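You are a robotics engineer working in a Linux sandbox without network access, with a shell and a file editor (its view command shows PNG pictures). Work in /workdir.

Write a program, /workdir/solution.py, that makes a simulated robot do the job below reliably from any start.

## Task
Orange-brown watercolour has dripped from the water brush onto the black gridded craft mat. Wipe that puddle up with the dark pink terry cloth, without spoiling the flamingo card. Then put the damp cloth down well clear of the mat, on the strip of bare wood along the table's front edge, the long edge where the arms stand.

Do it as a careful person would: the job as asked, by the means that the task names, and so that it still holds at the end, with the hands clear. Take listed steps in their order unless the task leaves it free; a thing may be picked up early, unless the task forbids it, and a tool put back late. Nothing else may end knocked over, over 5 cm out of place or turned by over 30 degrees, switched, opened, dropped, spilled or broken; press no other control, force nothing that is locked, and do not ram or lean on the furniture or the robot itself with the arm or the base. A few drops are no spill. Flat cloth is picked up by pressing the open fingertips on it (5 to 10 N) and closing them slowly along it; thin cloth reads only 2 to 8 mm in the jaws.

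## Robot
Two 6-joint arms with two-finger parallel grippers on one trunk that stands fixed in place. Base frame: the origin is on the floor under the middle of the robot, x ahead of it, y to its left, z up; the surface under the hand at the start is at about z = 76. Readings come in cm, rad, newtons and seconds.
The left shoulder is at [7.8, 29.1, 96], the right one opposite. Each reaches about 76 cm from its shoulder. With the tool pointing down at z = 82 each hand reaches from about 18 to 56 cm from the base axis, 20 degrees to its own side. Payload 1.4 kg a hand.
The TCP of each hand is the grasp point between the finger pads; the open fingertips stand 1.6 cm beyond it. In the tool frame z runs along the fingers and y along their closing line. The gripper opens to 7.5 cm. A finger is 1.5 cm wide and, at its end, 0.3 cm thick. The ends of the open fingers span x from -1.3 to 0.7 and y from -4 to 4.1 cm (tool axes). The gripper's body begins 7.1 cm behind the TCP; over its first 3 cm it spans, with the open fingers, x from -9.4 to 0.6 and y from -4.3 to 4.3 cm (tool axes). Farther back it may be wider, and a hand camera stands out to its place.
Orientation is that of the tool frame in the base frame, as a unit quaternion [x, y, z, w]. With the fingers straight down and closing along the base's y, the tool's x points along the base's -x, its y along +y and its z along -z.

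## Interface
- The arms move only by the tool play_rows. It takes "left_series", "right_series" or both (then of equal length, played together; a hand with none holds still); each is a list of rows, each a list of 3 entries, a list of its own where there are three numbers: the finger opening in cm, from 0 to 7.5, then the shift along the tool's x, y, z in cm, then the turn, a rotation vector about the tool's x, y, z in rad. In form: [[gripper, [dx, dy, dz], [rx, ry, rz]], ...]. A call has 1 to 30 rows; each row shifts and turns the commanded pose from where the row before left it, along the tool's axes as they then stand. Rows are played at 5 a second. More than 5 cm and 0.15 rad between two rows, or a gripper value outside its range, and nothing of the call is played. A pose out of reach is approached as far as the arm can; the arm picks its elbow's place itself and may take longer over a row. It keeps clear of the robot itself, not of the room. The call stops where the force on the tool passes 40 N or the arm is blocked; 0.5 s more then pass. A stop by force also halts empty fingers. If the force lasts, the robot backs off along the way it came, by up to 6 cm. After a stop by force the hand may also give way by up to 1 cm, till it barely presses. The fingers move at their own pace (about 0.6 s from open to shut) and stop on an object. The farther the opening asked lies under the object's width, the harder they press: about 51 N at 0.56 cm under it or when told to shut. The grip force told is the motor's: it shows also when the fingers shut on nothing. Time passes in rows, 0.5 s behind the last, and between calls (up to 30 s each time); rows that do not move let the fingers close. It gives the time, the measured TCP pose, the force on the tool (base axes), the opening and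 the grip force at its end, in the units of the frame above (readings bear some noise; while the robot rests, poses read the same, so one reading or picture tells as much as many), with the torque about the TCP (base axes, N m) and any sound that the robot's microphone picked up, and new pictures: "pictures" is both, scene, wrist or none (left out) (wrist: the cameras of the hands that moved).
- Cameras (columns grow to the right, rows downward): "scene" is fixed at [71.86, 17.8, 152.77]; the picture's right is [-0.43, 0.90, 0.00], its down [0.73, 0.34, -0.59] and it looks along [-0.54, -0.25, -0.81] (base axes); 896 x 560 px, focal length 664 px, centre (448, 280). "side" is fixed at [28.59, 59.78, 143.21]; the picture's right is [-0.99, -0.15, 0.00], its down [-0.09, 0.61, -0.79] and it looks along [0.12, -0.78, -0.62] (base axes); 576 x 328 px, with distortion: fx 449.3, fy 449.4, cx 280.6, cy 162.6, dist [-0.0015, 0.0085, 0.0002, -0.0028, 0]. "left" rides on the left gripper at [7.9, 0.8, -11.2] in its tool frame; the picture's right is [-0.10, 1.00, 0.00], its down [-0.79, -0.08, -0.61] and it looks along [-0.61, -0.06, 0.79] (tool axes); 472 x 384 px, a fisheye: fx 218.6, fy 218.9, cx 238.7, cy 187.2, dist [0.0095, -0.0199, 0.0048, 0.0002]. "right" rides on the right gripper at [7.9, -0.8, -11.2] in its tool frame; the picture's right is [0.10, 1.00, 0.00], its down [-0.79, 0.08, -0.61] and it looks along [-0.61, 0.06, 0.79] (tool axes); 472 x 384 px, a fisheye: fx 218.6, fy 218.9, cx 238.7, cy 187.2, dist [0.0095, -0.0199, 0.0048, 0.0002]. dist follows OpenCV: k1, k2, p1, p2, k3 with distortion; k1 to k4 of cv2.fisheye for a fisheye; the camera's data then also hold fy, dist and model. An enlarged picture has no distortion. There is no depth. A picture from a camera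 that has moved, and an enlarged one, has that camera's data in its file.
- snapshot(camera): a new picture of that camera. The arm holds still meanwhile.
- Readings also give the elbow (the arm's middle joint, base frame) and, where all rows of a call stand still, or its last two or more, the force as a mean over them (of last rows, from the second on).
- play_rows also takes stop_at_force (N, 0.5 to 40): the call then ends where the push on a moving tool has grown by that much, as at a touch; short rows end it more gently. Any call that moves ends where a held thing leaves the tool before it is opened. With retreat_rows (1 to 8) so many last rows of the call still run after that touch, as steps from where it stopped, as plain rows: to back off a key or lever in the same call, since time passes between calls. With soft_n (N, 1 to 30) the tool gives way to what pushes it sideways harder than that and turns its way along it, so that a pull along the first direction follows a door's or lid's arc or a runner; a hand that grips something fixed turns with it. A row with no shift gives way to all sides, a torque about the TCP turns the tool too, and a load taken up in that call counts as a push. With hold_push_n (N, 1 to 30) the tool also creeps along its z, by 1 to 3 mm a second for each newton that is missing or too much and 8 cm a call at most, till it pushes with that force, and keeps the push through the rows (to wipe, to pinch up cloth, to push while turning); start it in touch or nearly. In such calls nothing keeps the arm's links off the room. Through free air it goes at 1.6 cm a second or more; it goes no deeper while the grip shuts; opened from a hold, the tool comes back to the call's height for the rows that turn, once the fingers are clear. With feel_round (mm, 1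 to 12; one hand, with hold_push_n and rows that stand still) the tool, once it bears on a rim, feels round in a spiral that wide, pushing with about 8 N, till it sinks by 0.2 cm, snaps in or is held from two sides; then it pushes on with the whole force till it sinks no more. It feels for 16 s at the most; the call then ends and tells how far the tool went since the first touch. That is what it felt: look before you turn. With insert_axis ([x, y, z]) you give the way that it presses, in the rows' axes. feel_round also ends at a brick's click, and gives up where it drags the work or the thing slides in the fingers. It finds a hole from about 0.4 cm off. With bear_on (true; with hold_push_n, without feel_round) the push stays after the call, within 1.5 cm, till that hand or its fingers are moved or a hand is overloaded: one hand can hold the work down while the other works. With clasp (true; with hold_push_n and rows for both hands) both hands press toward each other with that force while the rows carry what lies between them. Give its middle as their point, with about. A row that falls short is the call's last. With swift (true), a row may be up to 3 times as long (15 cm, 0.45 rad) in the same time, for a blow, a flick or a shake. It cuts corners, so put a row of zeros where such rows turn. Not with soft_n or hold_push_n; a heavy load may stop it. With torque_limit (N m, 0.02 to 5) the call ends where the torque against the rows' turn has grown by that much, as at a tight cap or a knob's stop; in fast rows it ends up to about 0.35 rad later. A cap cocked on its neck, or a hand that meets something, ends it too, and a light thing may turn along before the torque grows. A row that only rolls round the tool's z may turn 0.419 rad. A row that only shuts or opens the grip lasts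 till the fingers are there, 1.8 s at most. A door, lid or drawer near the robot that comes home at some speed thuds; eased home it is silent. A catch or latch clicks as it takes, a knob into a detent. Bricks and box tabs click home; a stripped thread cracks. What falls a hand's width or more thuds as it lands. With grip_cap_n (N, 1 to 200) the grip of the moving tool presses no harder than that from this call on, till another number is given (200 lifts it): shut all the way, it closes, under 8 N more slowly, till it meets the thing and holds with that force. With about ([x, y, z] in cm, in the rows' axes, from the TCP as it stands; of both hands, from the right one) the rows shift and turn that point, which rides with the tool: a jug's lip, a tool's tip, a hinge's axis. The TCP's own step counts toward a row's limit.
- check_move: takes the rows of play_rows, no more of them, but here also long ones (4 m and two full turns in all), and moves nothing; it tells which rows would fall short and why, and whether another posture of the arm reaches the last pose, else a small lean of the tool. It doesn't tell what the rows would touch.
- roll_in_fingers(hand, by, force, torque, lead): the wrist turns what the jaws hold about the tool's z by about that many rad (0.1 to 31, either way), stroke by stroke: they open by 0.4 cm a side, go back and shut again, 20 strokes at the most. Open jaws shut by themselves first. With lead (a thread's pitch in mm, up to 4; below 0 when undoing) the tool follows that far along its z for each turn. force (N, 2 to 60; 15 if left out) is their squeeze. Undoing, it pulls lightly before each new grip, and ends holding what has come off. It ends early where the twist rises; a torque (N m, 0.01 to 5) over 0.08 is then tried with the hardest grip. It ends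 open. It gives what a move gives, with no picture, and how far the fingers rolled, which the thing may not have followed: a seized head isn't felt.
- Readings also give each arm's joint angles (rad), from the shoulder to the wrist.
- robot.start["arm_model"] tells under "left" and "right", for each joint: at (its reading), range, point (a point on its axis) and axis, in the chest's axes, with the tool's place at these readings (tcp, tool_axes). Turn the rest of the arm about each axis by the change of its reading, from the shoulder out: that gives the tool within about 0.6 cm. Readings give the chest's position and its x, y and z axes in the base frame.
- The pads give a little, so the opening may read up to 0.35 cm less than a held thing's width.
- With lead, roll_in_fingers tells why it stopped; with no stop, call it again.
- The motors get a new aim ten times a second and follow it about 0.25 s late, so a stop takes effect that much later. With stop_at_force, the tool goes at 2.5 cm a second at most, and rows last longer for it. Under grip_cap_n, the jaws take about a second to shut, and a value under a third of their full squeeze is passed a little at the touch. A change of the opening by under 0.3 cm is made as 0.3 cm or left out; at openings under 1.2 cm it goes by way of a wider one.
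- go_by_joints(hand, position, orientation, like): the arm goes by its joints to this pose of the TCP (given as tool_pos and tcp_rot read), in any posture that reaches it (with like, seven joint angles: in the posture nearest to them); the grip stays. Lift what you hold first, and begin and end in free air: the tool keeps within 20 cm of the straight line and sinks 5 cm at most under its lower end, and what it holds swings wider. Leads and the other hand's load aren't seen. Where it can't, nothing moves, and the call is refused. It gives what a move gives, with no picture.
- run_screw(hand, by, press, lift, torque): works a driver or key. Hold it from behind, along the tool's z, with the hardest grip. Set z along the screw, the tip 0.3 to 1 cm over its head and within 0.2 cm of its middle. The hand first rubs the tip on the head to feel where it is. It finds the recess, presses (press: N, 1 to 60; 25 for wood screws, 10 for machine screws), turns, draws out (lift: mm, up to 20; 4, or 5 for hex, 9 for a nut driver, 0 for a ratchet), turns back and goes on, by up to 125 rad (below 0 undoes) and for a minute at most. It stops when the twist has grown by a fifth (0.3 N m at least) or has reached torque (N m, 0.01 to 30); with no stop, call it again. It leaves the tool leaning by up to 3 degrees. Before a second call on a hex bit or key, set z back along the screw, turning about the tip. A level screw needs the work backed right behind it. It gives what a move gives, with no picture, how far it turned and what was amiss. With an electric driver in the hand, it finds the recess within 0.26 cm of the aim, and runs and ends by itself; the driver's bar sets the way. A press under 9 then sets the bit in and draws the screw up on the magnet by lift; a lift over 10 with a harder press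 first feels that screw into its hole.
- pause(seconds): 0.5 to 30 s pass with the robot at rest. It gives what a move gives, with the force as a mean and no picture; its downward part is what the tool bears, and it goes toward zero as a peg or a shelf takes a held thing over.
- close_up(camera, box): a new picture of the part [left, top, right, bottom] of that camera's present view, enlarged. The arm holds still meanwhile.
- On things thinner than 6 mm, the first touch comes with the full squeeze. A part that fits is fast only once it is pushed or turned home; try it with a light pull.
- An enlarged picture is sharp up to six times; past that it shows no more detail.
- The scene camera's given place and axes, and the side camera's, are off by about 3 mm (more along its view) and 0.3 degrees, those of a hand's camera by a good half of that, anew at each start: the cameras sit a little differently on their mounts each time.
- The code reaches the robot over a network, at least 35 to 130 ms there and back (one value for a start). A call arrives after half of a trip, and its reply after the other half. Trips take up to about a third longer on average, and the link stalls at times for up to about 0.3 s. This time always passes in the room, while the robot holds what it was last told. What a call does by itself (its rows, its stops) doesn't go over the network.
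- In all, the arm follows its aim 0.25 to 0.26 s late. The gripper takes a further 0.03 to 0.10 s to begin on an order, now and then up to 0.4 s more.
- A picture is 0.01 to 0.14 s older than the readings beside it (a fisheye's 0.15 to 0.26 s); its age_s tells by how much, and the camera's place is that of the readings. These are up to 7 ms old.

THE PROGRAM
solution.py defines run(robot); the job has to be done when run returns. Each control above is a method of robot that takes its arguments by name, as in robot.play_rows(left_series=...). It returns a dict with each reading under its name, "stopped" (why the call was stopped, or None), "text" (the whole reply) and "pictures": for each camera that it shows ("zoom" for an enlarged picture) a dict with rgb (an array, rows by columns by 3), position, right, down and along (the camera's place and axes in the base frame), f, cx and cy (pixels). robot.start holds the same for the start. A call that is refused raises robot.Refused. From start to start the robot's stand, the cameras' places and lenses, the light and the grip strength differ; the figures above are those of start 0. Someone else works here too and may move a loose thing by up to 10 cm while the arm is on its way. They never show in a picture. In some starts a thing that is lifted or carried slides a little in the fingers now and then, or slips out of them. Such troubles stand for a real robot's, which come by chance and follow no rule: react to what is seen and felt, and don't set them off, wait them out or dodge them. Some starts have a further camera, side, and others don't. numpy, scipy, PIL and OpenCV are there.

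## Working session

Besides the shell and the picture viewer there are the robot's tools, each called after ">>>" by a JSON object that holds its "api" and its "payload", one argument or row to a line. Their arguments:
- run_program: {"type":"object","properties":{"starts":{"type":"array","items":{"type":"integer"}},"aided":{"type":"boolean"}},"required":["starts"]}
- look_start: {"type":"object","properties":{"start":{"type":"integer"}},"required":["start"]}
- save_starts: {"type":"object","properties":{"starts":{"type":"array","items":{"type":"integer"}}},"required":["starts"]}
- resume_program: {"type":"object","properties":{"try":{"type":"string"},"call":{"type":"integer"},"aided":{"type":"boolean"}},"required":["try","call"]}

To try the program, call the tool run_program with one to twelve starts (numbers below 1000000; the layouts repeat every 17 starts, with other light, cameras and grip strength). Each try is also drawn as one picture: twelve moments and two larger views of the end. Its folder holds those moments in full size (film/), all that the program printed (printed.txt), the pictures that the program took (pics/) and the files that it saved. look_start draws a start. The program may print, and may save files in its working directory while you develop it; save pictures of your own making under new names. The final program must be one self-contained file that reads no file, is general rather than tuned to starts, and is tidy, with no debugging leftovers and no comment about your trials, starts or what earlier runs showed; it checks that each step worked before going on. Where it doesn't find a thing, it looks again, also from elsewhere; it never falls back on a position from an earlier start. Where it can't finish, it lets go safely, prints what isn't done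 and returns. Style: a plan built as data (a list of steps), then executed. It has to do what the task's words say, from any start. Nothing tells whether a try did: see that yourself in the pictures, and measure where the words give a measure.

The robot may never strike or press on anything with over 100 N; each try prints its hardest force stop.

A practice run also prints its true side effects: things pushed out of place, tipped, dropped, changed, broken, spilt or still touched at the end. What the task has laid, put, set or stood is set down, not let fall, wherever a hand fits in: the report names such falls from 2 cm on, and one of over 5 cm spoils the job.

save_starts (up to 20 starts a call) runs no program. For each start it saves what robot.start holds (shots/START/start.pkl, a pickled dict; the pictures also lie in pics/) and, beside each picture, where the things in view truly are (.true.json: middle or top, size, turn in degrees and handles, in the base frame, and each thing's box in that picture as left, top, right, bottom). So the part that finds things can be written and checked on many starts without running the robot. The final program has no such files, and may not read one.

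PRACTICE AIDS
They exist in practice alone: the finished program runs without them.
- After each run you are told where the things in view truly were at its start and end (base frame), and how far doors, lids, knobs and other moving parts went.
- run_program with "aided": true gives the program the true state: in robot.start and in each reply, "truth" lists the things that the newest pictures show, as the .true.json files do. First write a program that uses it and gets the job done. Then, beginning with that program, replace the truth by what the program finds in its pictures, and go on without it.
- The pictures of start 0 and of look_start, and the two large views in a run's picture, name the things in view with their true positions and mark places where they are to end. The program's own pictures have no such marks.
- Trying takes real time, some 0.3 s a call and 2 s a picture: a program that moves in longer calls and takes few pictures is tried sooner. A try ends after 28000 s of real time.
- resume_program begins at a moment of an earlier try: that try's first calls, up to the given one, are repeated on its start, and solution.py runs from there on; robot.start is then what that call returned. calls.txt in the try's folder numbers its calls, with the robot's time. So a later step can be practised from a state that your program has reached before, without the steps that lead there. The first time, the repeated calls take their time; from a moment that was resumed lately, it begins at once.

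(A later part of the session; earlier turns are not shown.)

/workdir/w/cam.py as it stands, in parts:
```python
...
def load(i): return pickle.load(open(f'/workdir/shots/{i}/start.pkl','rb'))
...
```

>>> {"api": "run_program", "payload": {
  "starts": [17,18,19,20,21,22,23,24],
  "aided": true
}}

```text
start 17: the program ran to its end; ended at 6 s after 4 calls; force stops 0; side effects: none; picture: runs/006_start17/film.png
truly, at the start (base frame, cm): terry cloth middle [54.4, -1.8, 77.2], its own corners [[55.6, 7.7, 76.8], [52.9, -6.9, 76.8], [53.1, -15.2, 77.2], [50.5, 5.9, 78.1]], 52% lying open; table front strip top [22.5, 8.0, 76.0], turned -90.0 degrees; blank white card middle [41.7, -11.6, 76.5], its own corners [[37.5, -17.2, 76.5], [45.7, -17.3, 76.5], [45.9, -6.0, 76.5], [37.7, -5.9, 76.5]], 100% lying open; water brush middle [41.4, 13.1, 77.2], turned 147.0 degrees; sponge middle [43.0, -27.5, 77.6]; brush head middle [47.0, 17.2, 77.2], turned 151.0 degrees; pen cap middle [44.6, 25.0, 77.1], turned -103.0 degrees; pen cap middle [45.6, 26.1, 77.1], turned 74.0 degrees; pen cap middle [43.6, 29.6, 77.1], turned -105.0 degrees; pen cap middle [46.0, 27.5, 77.1], turned -95.0 degrees; flamingo card middle [51.9, 15.2, 76.5], its own corners [[45.7, 18.5, 76.5], [46.8, 10.4, 76.5], [58.0, 11.9, 76.5], [56.9, 20.0, 76.5]], 100% lying open; ink mixing dish middle [55.5, -23.5, 77.3], turned -90.0 degrees; melon brush pen middle [49.9, 23.6, 77.0], turned -103.0 degrees; glass craft mat middle [55.0, 7.9, 76.2], turned -90.0 degrees; rosehip brush pen middle [51.0, 24.7, 77.0], turned 74.0 degrees; harbour brush pen middle [48.9, 28.0, 77.0], turned -105.0 degrees
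truly, at the end (base frame, cm): terry cloth middle [54.4, -1.8, 77.2], its own corners [[55.6, 7.7, 76.8], [52.9, -6.9, 76.8], [53.1, -15.2, 77.2], [50.5, 5.9, 78.1]], 52% lying open; table front strip top [22.5, 8.0, 76.0], turned -90.0 degrees; glass craft mat middle [55.0, 7.9, 76.2], turned -90.0 degrees; blank white card middle [41.7, -11.6, 76.5], its own corners [[37.5, -17.2, 76.5], [45.7, -17.3, 76.5], [45.9, -6.0, 76.5], [37.7, -5.9, 76.5]], 100% lying open; flamingo card middle [51.9, 15.2, 76.5], its own corners [[45.7, 18.5, 76.5], [46.8, 10.4, 76.5], [58.0, 11.9, 76.5], [56.9, 20.0, 76.5]], 100% lying open; water brush middle [41.4, 13.1, 77.2], turned 147.0 degrees; brush head middle [47.0, 17.2, 77.2], turned 151.0 degrees; ink mixing dish middle [55.5, -23.5, 77.3], turned -90.0 degrees; bead dish middle [79.0, -4.0, 77.6], turned -90.0 degrees; melon brush pen middle [49.9, 23.6, 77.0], turned -103.0 degrees; rosehip brush pen middle [51.0, 24.7, 77.0], turned 74.0 degrees; sponge middle [43.0, -27.5, 77.6]; foxglove brush pen middle [51.3, 26.0, 77.0], turned -95.0 degrees; harbour brush pen middle [48.9, 28.0, 77.0], turned -105.0 degrees; lagoon brush pen middle [50.6, 28.8, 77.0], turned 72.0 degrees; heat tool middle [72.5, -28.0, 78.7], turned 0.0 degrees
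2.4 [54.4, -1.8, 77.2] None [26.18, 26.0, 109.78] [26.15, -26.02, 109.88]
5.9 [54.4, -1.8, 77.2] None [26.19, 26.01, 109.8] [53.62, -2.04, 83.58]

start 18: the program ran to its end; ended at 6 s after 4 calls; force stops 0; side effects: none; picture: runs/006_start18/film.png
truly, at the start (base frame, cm): terry cloth middle [54.4, -6.8, 77.2], its own corners [[55.6, 2.7, 76.8], [52.9, -11.9, 76.8], [53.1, -20.2, 77.2], [50.4, 0.9, 78.1]], 52% lying open; table front strip top [22.5, 3.0, 76.0], turned -90.0 degrees; water brush middle [41.4, 8.1, 77.2], turned 147.0 degrees; blank white card middle [41.7, -16.6, 76.5], its own corners [[37.5, -22.2, 76.5], [45.7, -22.3, 76.5], [45.9, -11.0, 76.5], [37.7, -10.9, 76.5]], 100% lying open; brush head middle [47.0, 12.2, 77.2], turned 151.0 degrees; pen cap middle [44.6, 20.0, 77.1], turned -103.0 degrees; pen cap middle [45.6, 21.1, 77.1], turned 74.0 degrees; pen cap middle [43.6, 24.6, 77.1], turned -105.0 degrees; sponge middle [43.0, -32.5, 77.6]; pen cap middle [46.0, 22.5, 77.1], turned -95.0 degrees; flamingo card middle [51.9, 10.2, 76.5], its own corners [[45.7, 13.5, 76.5], [46.8, 5.4, 76.5], [58.0, 6.9, 76.5], [56.9, 15.0, 76.5]], 100% lying open; pen cap middle [45.3, 25.4, 77.1], turned 72.0 degrees; melon brush pen middle [49.9, 18.6, 77.0], turned -103.0 degrees; harbour brush pen middle [48.9, 23.0, 77.0], turned -105.0 degrees; rosehip brush pen middle [50.9, 19.7, 77.0], turned 74.0 degrees; foxglove brush pen middle [51.3, 21.0, 77.0], turned -95.0 degrees
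truly, at the end (base frame, cm): terry cloth middle [54.4, -6.8, 77.2], its own corners [[55.6, 2.7, 76.8], [52.9, -11.9, 76.8], [53.1, -20.2, 77.2], [50.4, 0.9, 78.1]], 52% lying open; table front strip top [22.5, 3.0, 76.0], turned -90.0 degrees; glass craft mat middle [55.0, 2.9, 76.2], turned -90.0 degrees; blank white card middle [41.7, -16.6, 76.5], its own corners [[37.5, -22.2, 76.5], [45.7, -22.3, 76.5], [45.9, -11.0, 76.5], [37.7, -10.9, 76.5]], 100% lying open; flamingo card middle [51.9, 10.2, 76.5], its own corners [[45.7, 13.5, 76.5], [46.8, 5.4, 76.5], [58.0, 6.9, 76.5], [56.9, 15.0, 76.5]], 100% lying open; water brush middle [41.4, 8.1, 77.2], turned 147.0 degrees; brush head middle [47.0, 12.2, 77.2], turned 151.0 degrees; ink mixing dish middle [55.5, -28.5, 77.3], turned -90.0 degrees; bead dish middle [79.0, -9.0, 77.6], turned -90.0 degrees; melon brush pen middle [49.9, 18.6, 77.0], turned -103.0 degrees; rosehip brush pen middle [50.9, 19.7, 77.0], turned 74.0 degrees; sponge middle [43.0, -32.5, 77.6]; foxglove brush pen middle [51.3, 21.0, 77.0], turned -95.0 degrees; pen cap middle [44.6, 20.0, 77.1], turned -103.0 degrees; pen cap middle [45.6, 21.1, 77.1], turned 74.0 degrees; harbour brush pen middle [48.9, 23.0, 77.0], turned -105.0 degrees
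2.4 [54.4, -6.8, 77.2] None [26.09, 26.01, 109.75] [26.18, -25.95, 109.89]
5.8 [54.4, -6.8, 77.2] None [26.02, 26.02, 109.79] [53.47, -7.06, 83.39]

start 19: the program ran to its end; ended at 6 s after 4 calls; force stops 0; side effects: none; picture: runs/006_start19/film.png
truly, at the start (base frame, cm): terry cloth middle [59.4, -1.8, 77.2], its own corners [[60.6, 7.7, 76.8], [57.9, -6.9, 76.8], [58.1, -15.2, 77.2], [55.5, 5.9, 78.1]], 52% lying open; table front strip top [27.5, 8.0, 76.0], turned -90.0 degrees; water brush middle [46.4, 13.1, 77.2], turned 147.0 degrees; pen cap middle [49.6, 25.0, 77.1], turned -103.0 degrees; brush head middle [52.0, 17.2, 77.2], turned 151.0 degrees; pen cap middle [48.6, 29.6, 77.1], turned -105.0 degrees; pen cap middle [50.6, 26.1, 77.1], turned 74.0 degrees; pen cap middle [51.0, 27.5, 77.1], turned -95.0 degrees; pen cap middle [50.3, 30.4, 77.1], turned 72.0 degrees; melon brush pen middle [54.9, 23.6, 77.0], turned -103.0 degrees; harbour brush pen middle [53.9, 28.0, 77.0], turned -105.0 degrees; rosehip brush pen middle [56.0, 24.7, 77.0], turned 74.0 degrees; flamingo card middle [56.9, 15.2, 76.5], its own corners [[50.7, 18.5, 76.5], [51.8, 10.3, 76.5], [63.0, 11.9, 76.5], [61.9, 20.0, 76.5]], 100% lying open; foxglove brush pen middle [56.3, 26.0, 77.0], turned -95.0 degrees; lagoon brush pen middle [55.6, 28.7, 77.0], turned 72.0 degrees; blank white card middle [46.7, -11.6, 76.5], its own corners [[42.5, -17.2, 76.5], [50.7, -17.3, 76.5], [50.9, -6.0, 76.5], [42.7, -5.9, 76.5]], 100% lying open
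truly, at the end (base frame, cm): terry cloth middle [59.4, -1.8, 77.2], its own corners [[60.6, 7.7, 76.8], [57.9, -6.9, 76.8], [58.1, -15.2, 77.2], [55.5, 5.9, 78.1]], 52% lying open; table front strip top [27.5, 8.0, 76.0], turned -90.0 degrees; glass craft mat middle [60.0, 7.9, 76.2], turned -90.0 degrees; blank white card middle [46.7, -11.6, 76.5], its own corners [[42.5, -17.2, 76.5], [50.7, -17.3, 76.5], [50.9, -6.0, 76.5], [42.7, -5.9, 76.5]], 100% lying open; flamingo card middle [56.9, 15.2, 76.5], its own corners [[50.7, 18.5, 76.5], [51.8, 10.3, 76.5], [63.0, 11.9, 76.5], [61.9, 20.0, 76.5]], 100% lying open; water brush middle [46.4, 13.1, 77.2], turned 147.0 degrees; brush head middle [52.0, 17.2, 77.2], turned 151.0 degrees; ink mixing dish middle [60.5, -23.5, 77.3], turned -90.0 degrees; bead dish middle [84.0, -4.0, 77.6], turned -90.0 degrees; melon brush pen middle [54.9, 23.6, 77.0], turned -103.0 degrees; rosehip brush pen middle [56.0, 24.7, 77.0], turned 74.0 degrees; sponge middle [48.0, -27.5, 77.6]; foxglove brush pen middle [56.3, 26.0, 77.0], turned -95.0 degrees; pen cap middle [49.6, 25.0, 77.1], turned -103.0 degrees; pen cap middle [50.6, 26.1, 77.1], turned 74.0 degrees; harbour brush pen middle [53.9, 28.0, 77.0], turned -105.0 degrees
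2.4 [59.4, -1.8, 77.2] None [26.03, 25.94, 109.75] [26.17, -25.9, 110.02]
5.8 [59.4, -1.8, 77.2] None [26.03, 25.95, 109.77] [58.67, -2.07, 83.44]

start 20: the program ran to its end; ended at 6 s after 4 calls; force stops 0; side effects: none; picture: runs/006_start20/film.png
truly, at the start (base frame, cm): terry cloth middle [54.4, -1.8, 77.2], its own corners [[55.6, 7.7, 76.8], [52.9, -6.9, 76.8], [53.1, -15.2, 77.2], [50.5, 5.9, 78.1]], 52% lying open; table front strip top [22.5, 8.0, 76.0], turned -90.0 degrees; water brush middle [41.4, 13.1, 77.2], turned 147.0 degrees; brush head middle [47.0, 17.2, 77.2], turned 151.0 degrees; blank white card middle [41.7, -11.6, 76.5], its own corners [[37.5, -17.2, 76.5], [45.7, -17.3, 76.5], [45.9, -6.0, 76.5], [37.7, -5.9, 76.5]], 100% lying open; pen cap middle [45.6, 26.1, 77.1], turned 74.0 degrees; flamingo card middle [51.9, 15.2, 76.5], its own corners [[45.7, 18.5, 76.5], [46.8, 10.4, 76.5], [58.0, 11.9, 76.5], [56.9, 20.0, 76.5]], 100% lying open; pen cap middle [43.6, 29.6, 77.1], turned -105.0 degrees; melon brush pen middle [49.9, 23.6, 77.0], turned -103.0 degrees; sponge middle [43.0, -27.5, 77.6]; glass craft mat middle [55.0, 7.9, 76.2], turned -90.0 degrees; rosehip brush pen middle [51.0, 24.7, 77.0], turned 74.0 degrees; harbour brush pen middle [48.9, 28.0, 77.0], turned -105.0 degrees; foxglove brush pen middle [51.3, 26.0, 77.0], turned -95.0 degrees; lagoon brush pen middle [50.6, 28.8, 77.0], turned 72.0 degrees; ink mixing dish middle [55.5, -23.5, 77.3], turned -90.0 degrees
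truly, at the end (base frame, cm): terry cloth middle [54.4, -1.8, 77.2], its own corners [[55.6, 7.7, 76.8], [52.9, -6.9, 76.8], [53.1, -15.2, 77.2], [50.5, 5.9, 78.1]], 52% lying open; table front strip top [22.5, 8.0, 76.0], turned -90.0 degrees; glass craft mat middle [55.0, 7.9, 76.2], turned -90.0 degrees; blank white card middle [41.7, -11.6, 76.5], its own corners [[37.5, -17.2, 76.5], [45.7, -17.3, 76.5], [45.9, -6.0, 76.5], [37.7, -5.9, 76.5]], 100% lying open; flamingo card middle [51.9, 15.2, 76.5], its own corners [[45.7, 18.5, 76.5], [46.8, 10.4, 76.5], [58.0, 11.9, 76.5], [56.9, 20.0, 76.5]], 100% lying open; water brush middle [41.4, 13.1, 77.2], turned 147.0 degrees; brush head middle [47.0, 17.2, 77.2], turned 151.0 degrees; ink mixing dish middle [55.5, -23.5, 77.3], turned -90.0 degrees; bead dish middle [79.0, -4.0, 77.6], turned -90.0 degrees; melon brush pen middle [49.9, 23.6, 77.0], turned -103.0 degrees; rosehip brush pen middle [51.0, 24.7, 77.0], turned 74.0 degrees; sponge middle [43.0, -27.5, 77.6]; foxglove brush pen middle [51.3, 26.0, 77.0], turned -95.0 degrees; pen cap middle [44.6, 25.0, 77.1], turned -103.0 degrees; pen cap middle [45.6, 26.1, 77.1], turned 74.0 degrees; harbour brush pen middle [48.9, 28.0, 77.0], turned -105.0 degrees
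2.5 [54.4, -1.8, 77.2] None [26.15, 26.05, 109.8] [26.13, -26.02, 109.68]
6.2 [54.4, -1.8, 77.2] None [26.16, 26.07, 109.82] [53.66, -2.01, 83.31]

start 21: the program ran to its end; ended at 6 s after 4 calls; force stops 0; side effects: none; picture: runs/006_start21/film.png
truly, at the start (base frame, cm): terry cloth middle [54.4, -6.8, 77.2], its own corners [[55.6, 2.7, 76.8], [52.9, -11.9, 76.8], [53.1, -20.2, 77.2], [50.4, 0.9, 78.1]], 52% lying open; table front strip top [22.5, 3.0, 76.0], turned -90.0 degrees; blank white card middle [41.7, -16.6, 76.5], its own corners [[37.5, -22.2, 76.5], [45.7, -22.3, 76.5], [45.9, -11.0, 76.5], [37.7, -10.9, 76.5]], 100% lying open; sponge middle [43.0, -32.5, 77.6]; water brush middle [41.4, 8.1, 77.2], turned 147.0 degrees; brush head middle [47.0, 12.2, 77.2], turned 151.0 degrees; pen cap middle [44.6, 20.0, 77.1], turned -103.0 degrees; pen cap middle [45.6, 21.1, 77.1], turned 74.0 degrees; pen cap middle [43.6, 24.6, 77.1], turned -105.0 degrees; pen cap middle [46.0, 22.5, 77.1], turned -95.0 degrees; pen cap middle [45.3, 25.4, 77.1], turned 72.0 degrees; ink mixing dish middle [55.5, -28.5, 77.3], turned -90.0 degrees; melon brush pen middle [49.9, 18.6, 77.0], turned -103.0 degrees; flamingo card middle [51.9, 10.2, 76.5], its own corners [[45.7, 13.5, 76.5], [46.8, 5.4, 76.5], [58.0, 6.9, 76.5], [56.9, 15.0, 76.5]], 100% lying open; harbour brush pen middle [48.9, 23.0, 77.0], turned -105.0 degrees; rosehip brush pen middle [50.9, 19.7, 77.0], turned 74.0 degrees
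truly, at the end (base frame, cm): terry cloth middle [54.4, -6.8, 77.2], its own corners [[55.6, 2.7, 76.8], [52.9, -11.9, 76.8], [53.1, -20.2, 77.2], [50.4, 0.9, 78.1]], 52% lying open; table front strip top [22.5, 3.0, 76.0], turned -90.0 degrees; glass craft mat middle [55.0, 2.9, 76.2], turned -90.0 degrees; blank white card middle [41.7, -16.6, 76.5], its own corners [[37.5, -22.2, 76.5], [45.7, -22.3, 76.5], [45.9, -11.0, 76.5], [37.7, -10.9, 76.5]], 100% lying open; flamingo card middle [51.9, 10.2, 76.5], its own corners [[45.7, 13.5, 76.5], [46.8, 5.4, 76.5], [58.0, 6.9, 76.5], [56.9, 15.0, 76.5]], 100% lying open; water brush middle [41.4, 8.1, 77.2], turned 147.0 degrees; brush head middle [47.0, 12.2, 77.2], turned 151.0 degrees; ink mixing dish middle [55.5, -28.5, 77.3], turned -90.0 degrees; melon brush pen middle [49.9, 18.6, 77.0], turned -103.0 degrees; bead dish middle [79.0, -9.0, 77.6], turned -90.0 degrees; rosehip brush pen middle [50.9, 19.7, 77.0], turned 74.0 degrees; foxglove brush pen middle [51.3, 21.0, 77.0], turned -95.0 degrees; sponge middle [43.0, -32.5, 77.6]; pen cap middle [44.6, 20.0, 77.1], turned -103.0 degrees; pen cap middle [45.6, 21.1, 77.1], turned 74.0 degrees; harbour brush pen middle [48.9, 23.0, 77.0], turned -105.0 degrees
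2.4 [54.4, -6.8, 77.2] None [26.08, 26.1, 109.79] [26.22, -25.93, 109.93]
6.0 [54.4, -6.8, 77.2] None [26.0, 26.12, 109.87] [53.14, -7.01, 83.36]

start 22: the program ran to its end; ended at 6 s after 4 calls; force stops 0; side effects: none; picture: runs/006_start22/film.png
truly, at the start (base frame, cm): terry cloth middle [59.4, -1.8, 77.2], its own corners [[60.6, 7.7, 76.8], [57.9, -6.9, 76.8], [58.1, -15.2, 77.2], [55.5, 5.9, 78.1]], 52% lying open; table front strip top [27.5, 8.0, 76.0], turned -90.0 degrees; water brush middle [46.4, 13.1, 77.2], turned 147.0 degrees; blank white card middle [46.7, -11.6, 76.5], its own corners [[42.5, -17.2, 76.5], [50.7, -17.3, 76.5], [50.9, -6.0, 76.5], [42.7, -5.9, 76.5]], 100% lying open; sponge middle [48.0, -27.5, 77.6]; brush head middle [52.0, 17.2, 77.2], turned 151.0 degrees; pen cap middle [50.6, 26.1, 77.1], turned 74.0 degrees; pen cap middle [51.0, 27.5, 77.1], turned -95.0 degrees; pen cap middle [50.3, 30.4, 77.1], turned 72.0 degrees; melon brush pen middle [54.9, 23.6, 77.0], turned -103.0 degrees; flamingo card middle [56.9, 15.2, 76.5], its own corners [[50.7, 18.5, 76.5], [51.8, 10.3, 76.5], [63.0, 11.9, 76.5], [61.9, 20.0, 76.5]], 100% lying open; harbour brush pen middle [53.9, 28.0, 77.0], turned -105.0 degrees; rosehip brush pen middle [56.0, 24.7, 77.0], turned 74.0 degrees; foxglove brush pen middle [56.3, 26.0, 77.0], turned -95.0 degrees; lagoon brush pen middle [55.6, 28.7, 77.0], turned 72.0 degrees; ink mixing dish middle [60.5, -23.5, 77.3], turned -90.0 degrees
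truly, at the end (base frame, cm): terry cloth middle [59.4, -1.8, 77.2], its own corners [[60.6, 7.7, 76.8], [57.9, -6.9, 76.8], [58.1, -15.2, 77.2], [55.5, 5.9, 78.1]], 52% lying open; table front strip top [27.5, 8.0, 76.0], turned -90.0 degrees; glass craft mat middle [60.0, 7.9, 76.2], turned -90.0 degrees; blank white card middle [46.7, -11.6, 76.5], its own corners [[42.5, -17.2, 76.5], [50.7, -17.3, 76.5], [50.9, -6.0, 76.5], [42.7, -5.9, 76.5]], 100% lying open; flamingo card middle [56.9, 15.2, 76.5], its own corners [[50.7, 18.5, 76.5], [51.8, 10.3, 76.5], [63.0, 11.9, 76.5], [61.9, 20.0, 76.5]], 100% lying open; water brush middle [46.4, 13.1, 77.2], turned 147.0 degrees; brush head middle [52.0, 17.2, 77.2], turned 151.0 degrees; ink mixing dish middle [60.5, -23.5, 77.3], turned -90.0 degrees; bead dish middle [84.0, -4.0, 77.6], turned -90.0 degrees; melon brush pen middle [54.9, 23.6, 77.0], turned -103.0 degrees; rosehip brush pen middle [56.0, 24.7, 77.0], turned 74.0 degrees; sponge middle [48.0, -27.5, 77.6]; foxglove brush pen middle [56.3, 26.0, 77.0], turned -95.0 degrees; pen cap middle [49.6, 25.0, 77.1], turned -103.0 degrees; pen cap middle [50.6, 26.1, 77.1], turned 74.0 degrees; harbour brush pen middle [53.9, 28.0, 77.0], turned -105.0 degrees
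2.5 [59.4, -1.8, 77.2] None [26.2, 25.86, 110.05] [26.09, -25.97, 110.02]
6.1 [59.4, -1.8, 77.2] None [26.21, 25.88, 110.05] [58.63, -2.23, 83.34]

start 23: the program ran to its end; ended at 6 s after 4 calls; force stops 0; side effects: none; picture: runs/006_start23/film.png
truly, at the start (base frame, cm): terry cloth middle [54.4, -1.8, 77.2], its own corners [[55.6, 7.7, 76.8], [52.9, -6.9, 76.8], [53.1, -15.2, 77.2], [50.5, 5.9, 78.1]], 52% lying open; table front strip top [22.5, 8.0, 76.0], turned -90.0 degrees; blank white card middle [41.7, -11.6, 76.5], its own corners [[37.5, -17.2, 76.5], [45.7, -17.3, 76.5], [45.9, -6.0, 76.5], [37.7, -5.9, 76.5]], 100% lying open; sponge middle [43.0, -27.5, 77.6]; water brush middle [41.4, 13.1, 77.2], turned 147.0 degrees; brush head middle [47.0, 17.2, 77.2], turned 151.0 degrees; ink mixing dish middle [55.5, -23.5, 77.3], turned -90.0 degrees; pen cap middle [44.6, 25.0, 77.1], turned -103.0 degrees; pen cap middle [45.6, 26.1, 77.1], turned 74.0 degrees; pen cap middle [43.6, 29.6, 77.1], turned -105.0 degrees; pen cap middle [46.0, 27.5, 77.1], turned -95.0 degrees; flamingo card middle [51.9, 15.2, 76.5], its own corners [[45.7, 18.5, 76.5], [46.8, 10.4, 76.5], [58.0, 11.9, 76.5], [56.9, 20.0, 76.5]], 100% lying open; melon brush pen middle [49.9, 23.6, 77.0], turned -103.0 degrees; harbour brush pen middle [48.9, 28.0, 77.0], turned -105.0 degrees; rosehip brush pen middle [51.0, 24.7, 77.0], turned 74.0 degrees; foxglove brush pen middle [51.3, 26.0, 77.0], turned -95.0 degrees
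truly, at the end (base frame, cm): terry cloth middle [54.4, -1.8, 77.2], its own corners [[55.6, 7.7, 76.8], [52.9, -6.9, 76.8], [53.1, -15.2, 77.2], [50.5, 5.9, 78.1]], 52% lying open; table front strip top [22.5, 8.0, 76.0], turned -90.0 degrees; glass craft mat middle [55.0, 7.9, 76.2], turned -90.0 degrees; blank white card middle [41.7, -11.6, 76.5], its own corners [[37.5, -17.2, 76.5], [45.7, -17.3, 76.5], [45.9, -6.0, 76.5], [37.7, -5.9, 76.5]], 100% lying open; flamingo card middle [51.9, 15.2, 76.5], its own corners [[45.7, 18.5, 76.5], [46.8, 10.4, 76.5], [58.0, 11.9, 76.5], [56.9, 20.0, 76.5]], 100% lying open; water brush middle [41.4, 13.1, 77.2], turned 147.0 degrees; brush head middle [47.0, 17.2, 77.2], turned 151.0 degrees; ink mixing dish middle [55.5, -23.5, 77.3], turned -90.0 degrees; melon brush pen middle [49.9, 23.6, 77.0], turned -103.0 degrees; bead dish middle [79.0, -4.0, 77.6], turned -90.0 degrees; rosehip brush pen middle [51.0, 24.7, 77.0], turned 74.0 degrees; foxglove brush pen middle [51.3, 26.0, 77.0], turned -95.0 degrees; sponge middle [43.0, -27.5, 77.6]; pen cap middle [44.6, 25.0, 77.1], turned -103.0 degrees; harbour brush pen middle [48.9, 28.0, 77.0], turned -105.0 degrees; lagoon brush pen middle [50.6, 28.8, 77.0], turned 72.0 degrees
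2.6 [54.4, -1.8, 77.2] None [26.33, 25.91, 109.76] [25.94, -26.08, 109.62]
6.2 [54.4, -1.8, 77.2] None [26.34, 25.91, 109.78] [53.87, -1.91, 83.6]

start 24: the program ran to its end; ended at 6 s after 4 calls; force stops 0; side effects: none; picture: runs/006_start24/film.png
truly, at the start (base frame, cm): terry cloth middle [54.4, -6.8, 77.2], its own corners [[55.6, 2.7, 76.8], [52.9, -11.9, 76.8], [53.1, -20.2, 77.2], [50.4, 0.9, 78.1]], 52% lying open; table front strip top [22.5, 3.0, 76.0], turned -90.0 degrees; water brush middle [41.4, 8.1, 77.2], turned 147.0 degrees; brush head middle [47.0, 12.2, 77.2], turned 151.0 degrees; blank white card middle [41.7, -16.6, 76.5], its own corners [[37.5, -22.2, 76.5], [45.7, -22.3, 76.5], [45.9, -11.0, 76.5], [37.7, -10.9, 76.5]], 100% lying open; pen cap middle [44.6, 20.0, 77.1], turned -103.0 degrees; pen cap middle [45.6, 21.1, 77.1], turned 74.0 degrees; pen cap middle [46.0, 22.5, 77.1], turned -95.0 degrees; pen cap middle [43.6, 24.6, 77.1], turned -105.0 degrees; flamingo card middle [51.9, 10.2, 76.5], its own corners [[45.7, 13.5, 76.5], [46.8, 5.4, 76.5], [58.0, 6.9, 76.5], [56.9, 15.0, 76.5]], 100% lying open; melon brush pen middle [49.9, 18.6, 77.0], turned -103.0 degrees; pen cap middle [45.3, 25.4, 77.1], turned 72.0 degrees; rosehip brush pen middle [50.9, 19.7, 77.0], turned 74.0 degrees; harbour brush pen middle [48.9, 23.0, 77.0], turned -105.0 degrees; foxglove brush pen middle [51.3, 21.0, 77.0], turned -95.0 degrees; sponge middle [43.0, -32.5, 77.6]
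truly, at the end (base frame, cm): terry cloth middle [54.4, -6.8, 77.2], its own corners [[55.6, 2.7, 76.8], [52.9, -11.9, 76.8], [53.1, -20.2, 77.2], [50.4, 0.9, 78.1]], 52% lying open; table front strip top [22.5, 3.0, 76.0], turned -90.0 degrees; glass craft mat middle [55.0, 2.9, 76.2], turned -90.0 degrees; blank white card middle [41.7, -16.6, 76.5], its own corners [[37.5, -22.2, 76.5], [45.7, -22.3, 76.5], [45.9, -11.0, 76.5], [37.7, -10.9, 76.5]], 100% lying open; flamingo card middle [51.9, 10.2, 76.5], its own corners [[45.7, 13.5, 76.5], [46.8, 5.4, 76.5], [58.0, 6.9, 76.5], [56.9, 15.0, 76.5]], 100% lying open; water brush middle [41.4, 8.1, 77.2], turned 147.0 degrees; brush head middle [47.0, 12.2, 77.2], turned 151.0 degrees; ink mixing dish middle [55.5, -28.5, 77.3], turned -90.0 degrees; bead dish middle [79.0, -9.0, 77.6], turned -90.0 degrees; melon brush pen middle [49.9, 18.6, 77.0], turned -103.0 degrees; rosehip brush pen middle [50.9, 19.7, 77.0], turned 74.0 degrees; sponge middle [43.0, -32.5, 77.6]; foxglove brush pen middle [51.3, 21.0, 77.0], turned -95.0 degrees; pen cap middle [44.6, 20.0, 77.1], turned -103.0 degrees; pen cap middle [45.6, 21.1, 77.1], turned 74.0 degrees; harbour brush pen middle [48.9, 23.0, 77.0], turned -105.0 degrees
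2.4 [54.4, -6.8, 77.2] None [26.07, 25.93, 109.73] [26.08, -25.93, 109.6]
5.9 [54.4, -6.8, 77.2] None [26.11, 25.94, 109.84] [53.41, -6.94, 83.46]
```

```bash
cd /workdir; ls runs
```

```text
002_start3
003_start3
004_start3
005_start8
006_start17
006_start18
006_start19
006_start20
006_start21
006_start22
006_start23
006_start24
```

```bash
cd /workdir/w; cat > p1_head.py <<'E'
"""Wipe the watercolour off the craft mat with the terry cloth, then lay the cloth on the bare wood.

Lengths are in cm and angles in degrees, in the robot's base frame.
"""
from collections import namedtuple

import cv2
import numpy as np
from scipy import ndimage
from scipy.optimize import least_squares
from scipy.spatial.transform import Rotation

# The table.
TABLE_Z = 76.0
MAT_Z = 76.5
CLOTH_Z = 77.3

# The robot.
SIDES = {"right": -1, "left": 1}
ARM_FOOT = (6.0, 30.0, 96.0)            # the left arm's upright axis, at shoulder height
SHOULDER_OFFSET = 2.0
WRIST_IN_TOOL = (-4.3, 0.0, -16.7)
WRIST_LINK = 7.4
MAX_STRETCH = 50.4                      # shoulder to wrist, with the elbow still a little bent
PLINTH_FRONT = 15.7                     # the arms' plinth overhangs the table up to this x
OPEN = 7.5
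UP = np.array([0.0, 0.0, 1.0])

# The map: a grid on the table, with x down its rows and y along its columns.
CELL = 0.25
GRID = np.stack(np.meshgrid(np.arange(PLINTH_FRONT + 1.3, 88, CELL), np.arange(-50, 50, CELL),
                            indexing="ij"), axis=-1)


class CannotFinish(Exception):
    """The job can't be carried on."""


class ClothLost(Exception):
    """The cloth is not in the hand, though a step still needs it there."""


# ---------------------------------------------------------------- geometry

def direction(heading):
    return np.array([np.cos(np.radians(heading)), np.sin(np.radians(heading))])


def axis_gap(a, b):
    """The angle between two undirected lines."""
    return abs((a - b + 90) % 180 - 90)


def at_height(xy, z):
    xy = np.asarray(xy, float)[..., :2]
    return np.concatenate([xy, np.full(xy.shape[:-1] + (1,), z)], axis=-1)


def tool_rotation(heading, lean):
    """Fingers down, their tips swung toward the heading by lean, closing level across the heading."""
    return Rotation.from_euler("ZY", [heading, 180 - lean], degrees=True)


def arm_foot(hand):
    return np.array(ARM_FOOT) * [1, SIDES[hand], 1]


def arm_points(hand, position, rotation):
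    """Shoulder, upper wrist, lower wrist and the arm's outward direction, for one or many TCP places."""
    lower = position + rotation.apply(WRIST_IN_TOOL)
    outward = (lower - arm_foot(hand)) * [1, 1, 0]
    outward /= np.linalg.norm(outward, axis=-1, keepdims=True)
    fingers = rotation.apply(UP)
    link = outward * (outward @ fingers)[..., None] + UP * fingers[2]
    upper = lower - WRIST_LINK * link / np.linalg.norm(link, axis=-1, keepdims=True)
    return arm_foot(hand) + SHOULDER_OFFSET * outward, upper, lower, outward


def least_lean(hand, positions, heading, leans):
    """The first of the leans with which the hand reaches all these places, or None."""
    for lean in leans:
        shoulder, upper, _, outward = arm_points(hand, np.array(positions), tool_rotation(heading, lean))
        if (np.linalg.norm(upper - shoulder, axis=-1).max() <= MAX_STRETCH
                and (outward[:, :2] @ direction(heading)).min() > -0.1):
            return lean
    return None


def arm_balls(hand, position, rotation, opening, elbow):
    """Balls (x, y, z, radius) that together cover the arm."""
    def on_tool(*point):
        return position + rotation.apply(point)

    shoulder, upper, lower, outward = arm_points(hand, position, rotation)
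    rods = [(shoulder - 10 * UP, shoulder, 5, 5), (shoulder, elbow, 5, 6), (elbow + 4 * UP, upper + 3 * UP, 7, 6),
            (upper, lower + 4 * outward, 5.5, 5), (lower, on_tool(-4.3, 0, -11), 4, 4),
            (on_tool(-3, 0, -15), on_tool(9, 0, -12.5), 1.5, 2.5)]
    for x in (-1.0, -4.5, -8.0):
        rods.append((on_tool(x, -5, -8), on_tool(x, 5, -8), 2.2, 2.2))
        for side in (-1, 1):
            rods.append((on_tool(-0.3, side * opening / 2, 1), on_tool(x, side * (opening / 2 + 1), -5.5), 1.3, 2.2))
    return np.vstack([np.linspace([*a, ra], [*b, rb], 10) for a, b, ra, rb in rods])


# ---------------------------------------------------------------- masks on the map

def disc(radius):
    size = 2 * round(radius / CELL) + 1
    return cv2.getStructuringElement(cv2.MORPH_ELLIPSE, (size, size))


def grow(mask, radius):
    return cv2.dilate(mask.astype(np.uint8), disc(radius)) > 0


def shrink(mask, radius):
    return cv2.erode(mask.astype(np.uint8), disc(radius)) > 0


def despeckle(mask, radius):
    return grow(shrink(mask, radius), radius)


def area(mask):
    return mask.sum() * CELL ** 2


def largest_patch(mask):
    labels, count = ndimage.label(mask)
    return labels == 1 + np.argmax(np.bincount(labels.ravel())[1:]) if count else mask


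def distance_to(mask):
    return cv2.distanceTransform((~mask).astype(np.uint8), cv2.DIST_L2, 5) * CELL


def value_at(field, points):
    cells = (np.asarray(points) - GRID[0, 0]) / CELL
    return ndimage.map_coordinates(field, np.moveaxis(cells, -1, 0), order=1, mode="nearest")


def long_axis(mask):
    """The middle of a patch and the heading of its length."""
    points = GRID[mask]
    x, y = np.linalg.eigh(np.cov(points.T))[1][:, 1]
    return points.mean(axis=0), np.degrees(np.arctan2(y, x))


# ---------------------------------------------------------------- colours

WOOD_RGB = np.array([200.0, 166.0, 120.0])      # every picture is balanced so that the table has this colour


def tints(rgb):
    """Brightness, warmth (red over blue) and redness (red over green)."""
    red, green, blue = np.moveaxis(rgb, -1, 0)
    total = red + green + blue + 15
    return total / 3, (red - blue) / total, (red - green) / total


def is_cloth(rgb):
    _, warmth, redness = tints(rgb)
    return (redness > 0.25) & (redness > warmth - 0.03)


def is_wood(rgb):
    brightness, warmth, redness = tints(rgb)
    return (brightness > 50) & (warmth > 0.08) & (warmth < 0.3) & (redness > 0.01) & (redness < 0.7 * warmth)


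def is_mat(rgb):
    brightness, warmth, redness = tints(rgb)
    return (brightness < 105) & (warmth < 0.09) & (abs(redness) < 0.1)


def is_paint(rgb):
    _, warmth, redness = tints(rgb)
    return (warmth > 0.15) & (redness > 0.2 * warmth) & (redness < 0.75 * warmth)


# ---------------------------------------------------------------- pictures

def project(picture, points):
    """The columns and rows at which these points show, and their distances from the camera."""
    offset = points - picture["position"]
    x, y, z = (offset @ picture[axis] for axis in ("right", "down", "along"))
    k = picture.get("dist")
    if picture.get("model") == "fisheye":
        radius = np.hypot(x, y) + 1e-9
        angle = np.arctan2(radius, z)
        scale = angle * np.polyval([*k[::-1], 1], np.minimum(angle, 1.5) ** 2) / radius
        a, b = x * scale, y * scale
    else:
        a, b = np.clip([x, y] / np.maximum(z, 1e-3), -3, 3)
        if k is not None:
            r2 = a * a + b * b
            scale = 1 + r2 * (k[0] + r2 * (k[1] + r2 * k[4]))
            a, b = (a * scale + 2 * k[2] * a * b + k[3] * (r2 + 2 * a * a),
                    b * scale + 2 * k[3] * a * b + k[2] * (r2 + 2 * b * b))
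    return (picture["f"] * a + picture["cx"], picture.get("fy", picture["f"]) * b + picture["cy"],
            np.linalg.norm(offset, axis=-1))


def free_pixels(picture, balls):
    """1 where the picture shows the room, 0 where it shows the robot or the lens's dark rim."""
    free = np.ones(picture["rgb"].shape[:2], np.uint8)
    if picture.get("model") == "fisheye":
        rows, columns = np.indices(free.shape)
        free[np.hypot(columns - picture["cx"], rows - picture["cy"]) > picture["f"]] = 0
    for column, row, distance, radius in zip(*project(picture, balls[:, :3]), balls[:, 3]):
        if distance > radius + 3:
            cv2.circle(free, (int(column), int(row)), int(1.1 * picture["f"] * radius / distance) + 3, 0, -1)
    return free


def from_above(picture, image, z):
    """An image in this picture's pixels, redrawn on the map as if all that it shows lay at height z."""
    columns, rows, _ = project(picture, at_height(GRID, z))
    return cv2.remap(image, columns.astype(np.float32), rows.astype(np.float32), cv2.INTER_LINEAR)


class View:
    """One picture laid onto the map: colours at the mat's height, the cloth, and the cells seen."""

    def __init__(self, picture, balls):
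        self.picture = picture
        self.free = free_pixels(picture, balls)
        self.image = cv2.GaussianBlur(picture["rgb"].astype(np.float32), (0, 0), 0.7)
        self.redraw()
        wood = self.rgb[self.seen & is_wood(self.rgb)]
        if len(wood) > 500:
            self.image *= WOOD_RGB / np.median(wood, axis=0)
            self.redraw()

    def redraw(self):
        self.rgb = from_above(self.picture, self.image, MAT_Z)
        self.seen = shrink(from_above(self.picture, self.free, MAT_Z), 0.75)
        self.cloth = is_cloth(from_above(self.picture, self.image, CLOTH_Z)) & self.seen

    def align(self, rgb, seen):
        """Correct a hand camera's place, which is read some degrees off, so that it agrees with a map."""
        shared = shrink(self.seen & seen, 2.5)[::4, ::4]
        if shared.sum() < 600:
            return
        points = at_height(GRID[::4, ::4][shared], MAT_Z)

        def shifted(change):
            turn = Rotation.from_rotvec(change[:3], degrees=True)
            axes = {axis: turn.apply(self.picture[axis]) for axis in ("right", "down", "along")}
            return {**self.picture, **axes, "position": self.picture["position"] + change[3:]}

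        def mismatch(change, warmth, wanted):
            columns, rows, _ = project(shifted(change), points)
            found = ndimage.map_coordinates(warmth, [rows, columns], order=1, mode="nearest")
            return np.r_[found - wanted, 0.005 * change[:3], 0.03 * change[3:]]

        change = np.zeros(6)
        for blur in (5, 1.5):
            warmth, wanted = (cv2.GaussianBlur(tints(colours)[1].astype(float), (0, 0), blur)
                              for colours in (self.image, rgb))
            change = least_squares(mismatch, change, args=(warmth, wanted[::4, ::4][shared]),
                                   loss="soft_l1", f_scale=0.03, max_nfev=15, ftol=1e-4).x
        self.picture = shifted(change)
        self.redraw()


class Survey:
    """Several views joined into one map; each cell comes from the first view that sees it."""

    def __init__(self, views):
        self.views = views
        self.rgb = np.zeros(GRID.shape[:2] + (3,), np.float32)
        self.seen = np.zeros(GRID.shape[:2], bool)
        pink = np.zeros_like(self.seen)
        for camera, view in views.items():
            if camera in SIDES:
                view.align(self.rgb, self.seen)
            fresh = view.seen & ~self.seen
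            self.rgb[fresh] = view.rgb[fresh]
            pink |= view.cloth & fresh
            self.seen |= fresh
        self.cloth = ndimage.binary_fill_holes(largest_patch(despeckle(shrink(grow(pink, 0.5), 0.5), 0.5)))
        self.plain = cv2.medianBlur(self.rgb, 5)

    def find_mat(self):
        """The mat's rectangle and the heading of its long edges."""
        dark = largest_patch(despeckle(is_mat(self.plain) & self.seen, 1.0))
        if area(dark) < 500:
            return None, None
        corners = cv2.boxPoints(cv2.minAreaRect(cv2.findNonZero(dark.astype(np.uint8))))
        mat = cv2.fillConvexPoly(np.zeros(dark.shape, np.uint8), np.round(corners).astype(np.int32), 1) > 0
        return mat, long_axis(mat)[1]

    def find_puddle(self, mat):
        """The paint on the mat, with the glints on it."""
        inside = shrink(mat, 0.75) & self.seen & ~grow(is_cloth(self.plain), 0.5)
        paint = largest_patch(despeckle(is_paint(self.plain) & inside, 0.75))
        return largest_patch(grow(paint, 2.0) & inside & ~is_mat(self.plain))

    def find_things(self, mat):
        """Whatever lies on the mat or on the wood, the cloth aside, and the cells where that can be told."""
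        known = shrink(self.seen, 0.5) & ~grow(despeckle(is_cloth(self.plain), 0.75), 1.0)
        bare = (is_mat(self.plain) & mat) | (is_wood(self.plain) & ~mat) | (grow(mat, 1.0) & ~shrink(mat, 0.5))
        return despeckle(known & ~bare, 0.25), known
E
cat > tp.py <<'E'
import sys,glob,pickle,time
exec(open('p1_head.py').read())
def balls_of(r): return np.vstack([arm_balls(h,np.array(r[h+'_tool_pos']),Rotation.from_quat(r[h+'_tcp_rot']),r[h+'_opening'],np.array(r[h+'_elbow'])) for h in SIDES])
def draw(S,mat,pud,things):
    im=np.clip(S.rgb,0,255).astype('u1').copy()
    for m,c in ((mat,(0,255,255)),(pud,(255,255,0)),(S.cloth,(0,255,0)),(things,(0,0,255))):
        cv2.drawContours(im,cv2.findContours(m.astype('u1'),cv2.RETR_LIST,cv2.CHAIN_APPROX_NONE)[0],-1,c,1)
    return im
if __name__=='__main__':
  ims=[]
  for f in sorted(glob.glob('../runs/006*/looks.pkl')):
    r=pickle.load(open(f,'rb'))[1]; t=time.process_time(); b=balls_of(r)
    S=Survey({c:View(r['pictures'][c],b) for c in ('scene','right','left')})
    mat,h=S.find_mat(); pud=S.find_puddle(mat); th,known=S.find_things(mat)
    c=np.array([t_ for t_ in r['truth'] if t_['name']=='terry cloth'][0]['centre'][:2]); m,a=long_axis(S.cloth)
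    print(f[12:19],'side' in r['pictures'],r['pictures']['scene']['position'].round(),'t%.2f'%(time.process_time()-t),'cloth',(m-c).round(1),round(a%180),area(S.cloth),'pud',(GRID[pud].mean(0)-c).round(1),area(pud),'mat',(GRID[mat].min(0)-c).round(1),(GRID[mat].max(0)-c).round(1),round(h%180,1))
    ims.append(draw(S,mat,pud,th))
  cv2.imwrite('t.png',np.vstack([np.hstack(ims[i:i+4]) for i in range(0,len(ims),4)])[:,:,::-1])
E
OMP_NUM_THREADS=1 python3 tp.py
```

```text
start17 True [ 58.  43. 146.] t0.40 cloth [-0.2  0.2] 85 265.375 pud [nan nan] 0.0 mat [  0.6 -14.7] [17.6 36.6] 90.0
start18 True [ 74.  -6. 153.] t0.36 cloth [-0.2  0.1] 85 266.625 pud [nan nan] 0.0 mat [ -8.9 -15.7] [16.4 35. ] 90.0
start19 True [ 76.  15. 154.] t0.34 cloth [-0.6 -1.1] 88 255.1875 pud [nan nan] 0.0 mat [ -3.1 -15.7] [14.6 34. ] 90.0
start20 True [ 21. -99. 146.] t0.39 cloth [-0.8 -0.6] 84 273.0625 pud [-13.4   3.3] 37.4375 mat [-18.2 -20. ] [17.6 34. ] 90.8
start21 True [ 76. -15. 151.] t0.36 cloth [-0.2  0.5] 82 264.6875 pud [nan nan] 0.0 mat [ -7.9 -15.7] [15.8 35. ] 90.0
start22 True [ 73.  39. 145.] t0.34 cloth [0.3 0.1] 84 274.4375 pud [nan nan] 0.0 mat [  2.1 -15.2] [19.4 38.3] 90.0
start23 True [ 50.  62. 131.] t0.35 cloth [0.3 0.3] 83 279.25 pud [-12.4   4.2] 35.5625 mat [-16.6 -15.2] [18.4 35.6] 90.0
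start24 True [ 22. -63. 142.] t0.32 cloth [-0.3 -0.2] 84 271.875 pud [-12.9   3.7] 34.0 mat [-17.2 -15.7] [17.6 34.3] 90.0/workdir/w/tp.py:16: RuntimeWarning: Mean of empty slice.
  print(f[12:19],'side' in r['pictures'],r['pictures']['scene']['position'].round(),'t%.2f'%(time.process_time()-t),'cloth',(m-c).round(1),round(a%180),area(S.cloth),'pud',(GRID[pud].mean(0)-c).round(1),area(pud),'mat',(GRID[mat].min(0)-c).round(1),(GRID[mat].max(0)-c).round(1),round(h%180,1))
numpy/_core/_methods.py:136: RuntimeWarning: invalid value encountered in divide
  ret = um.true_divide(
```

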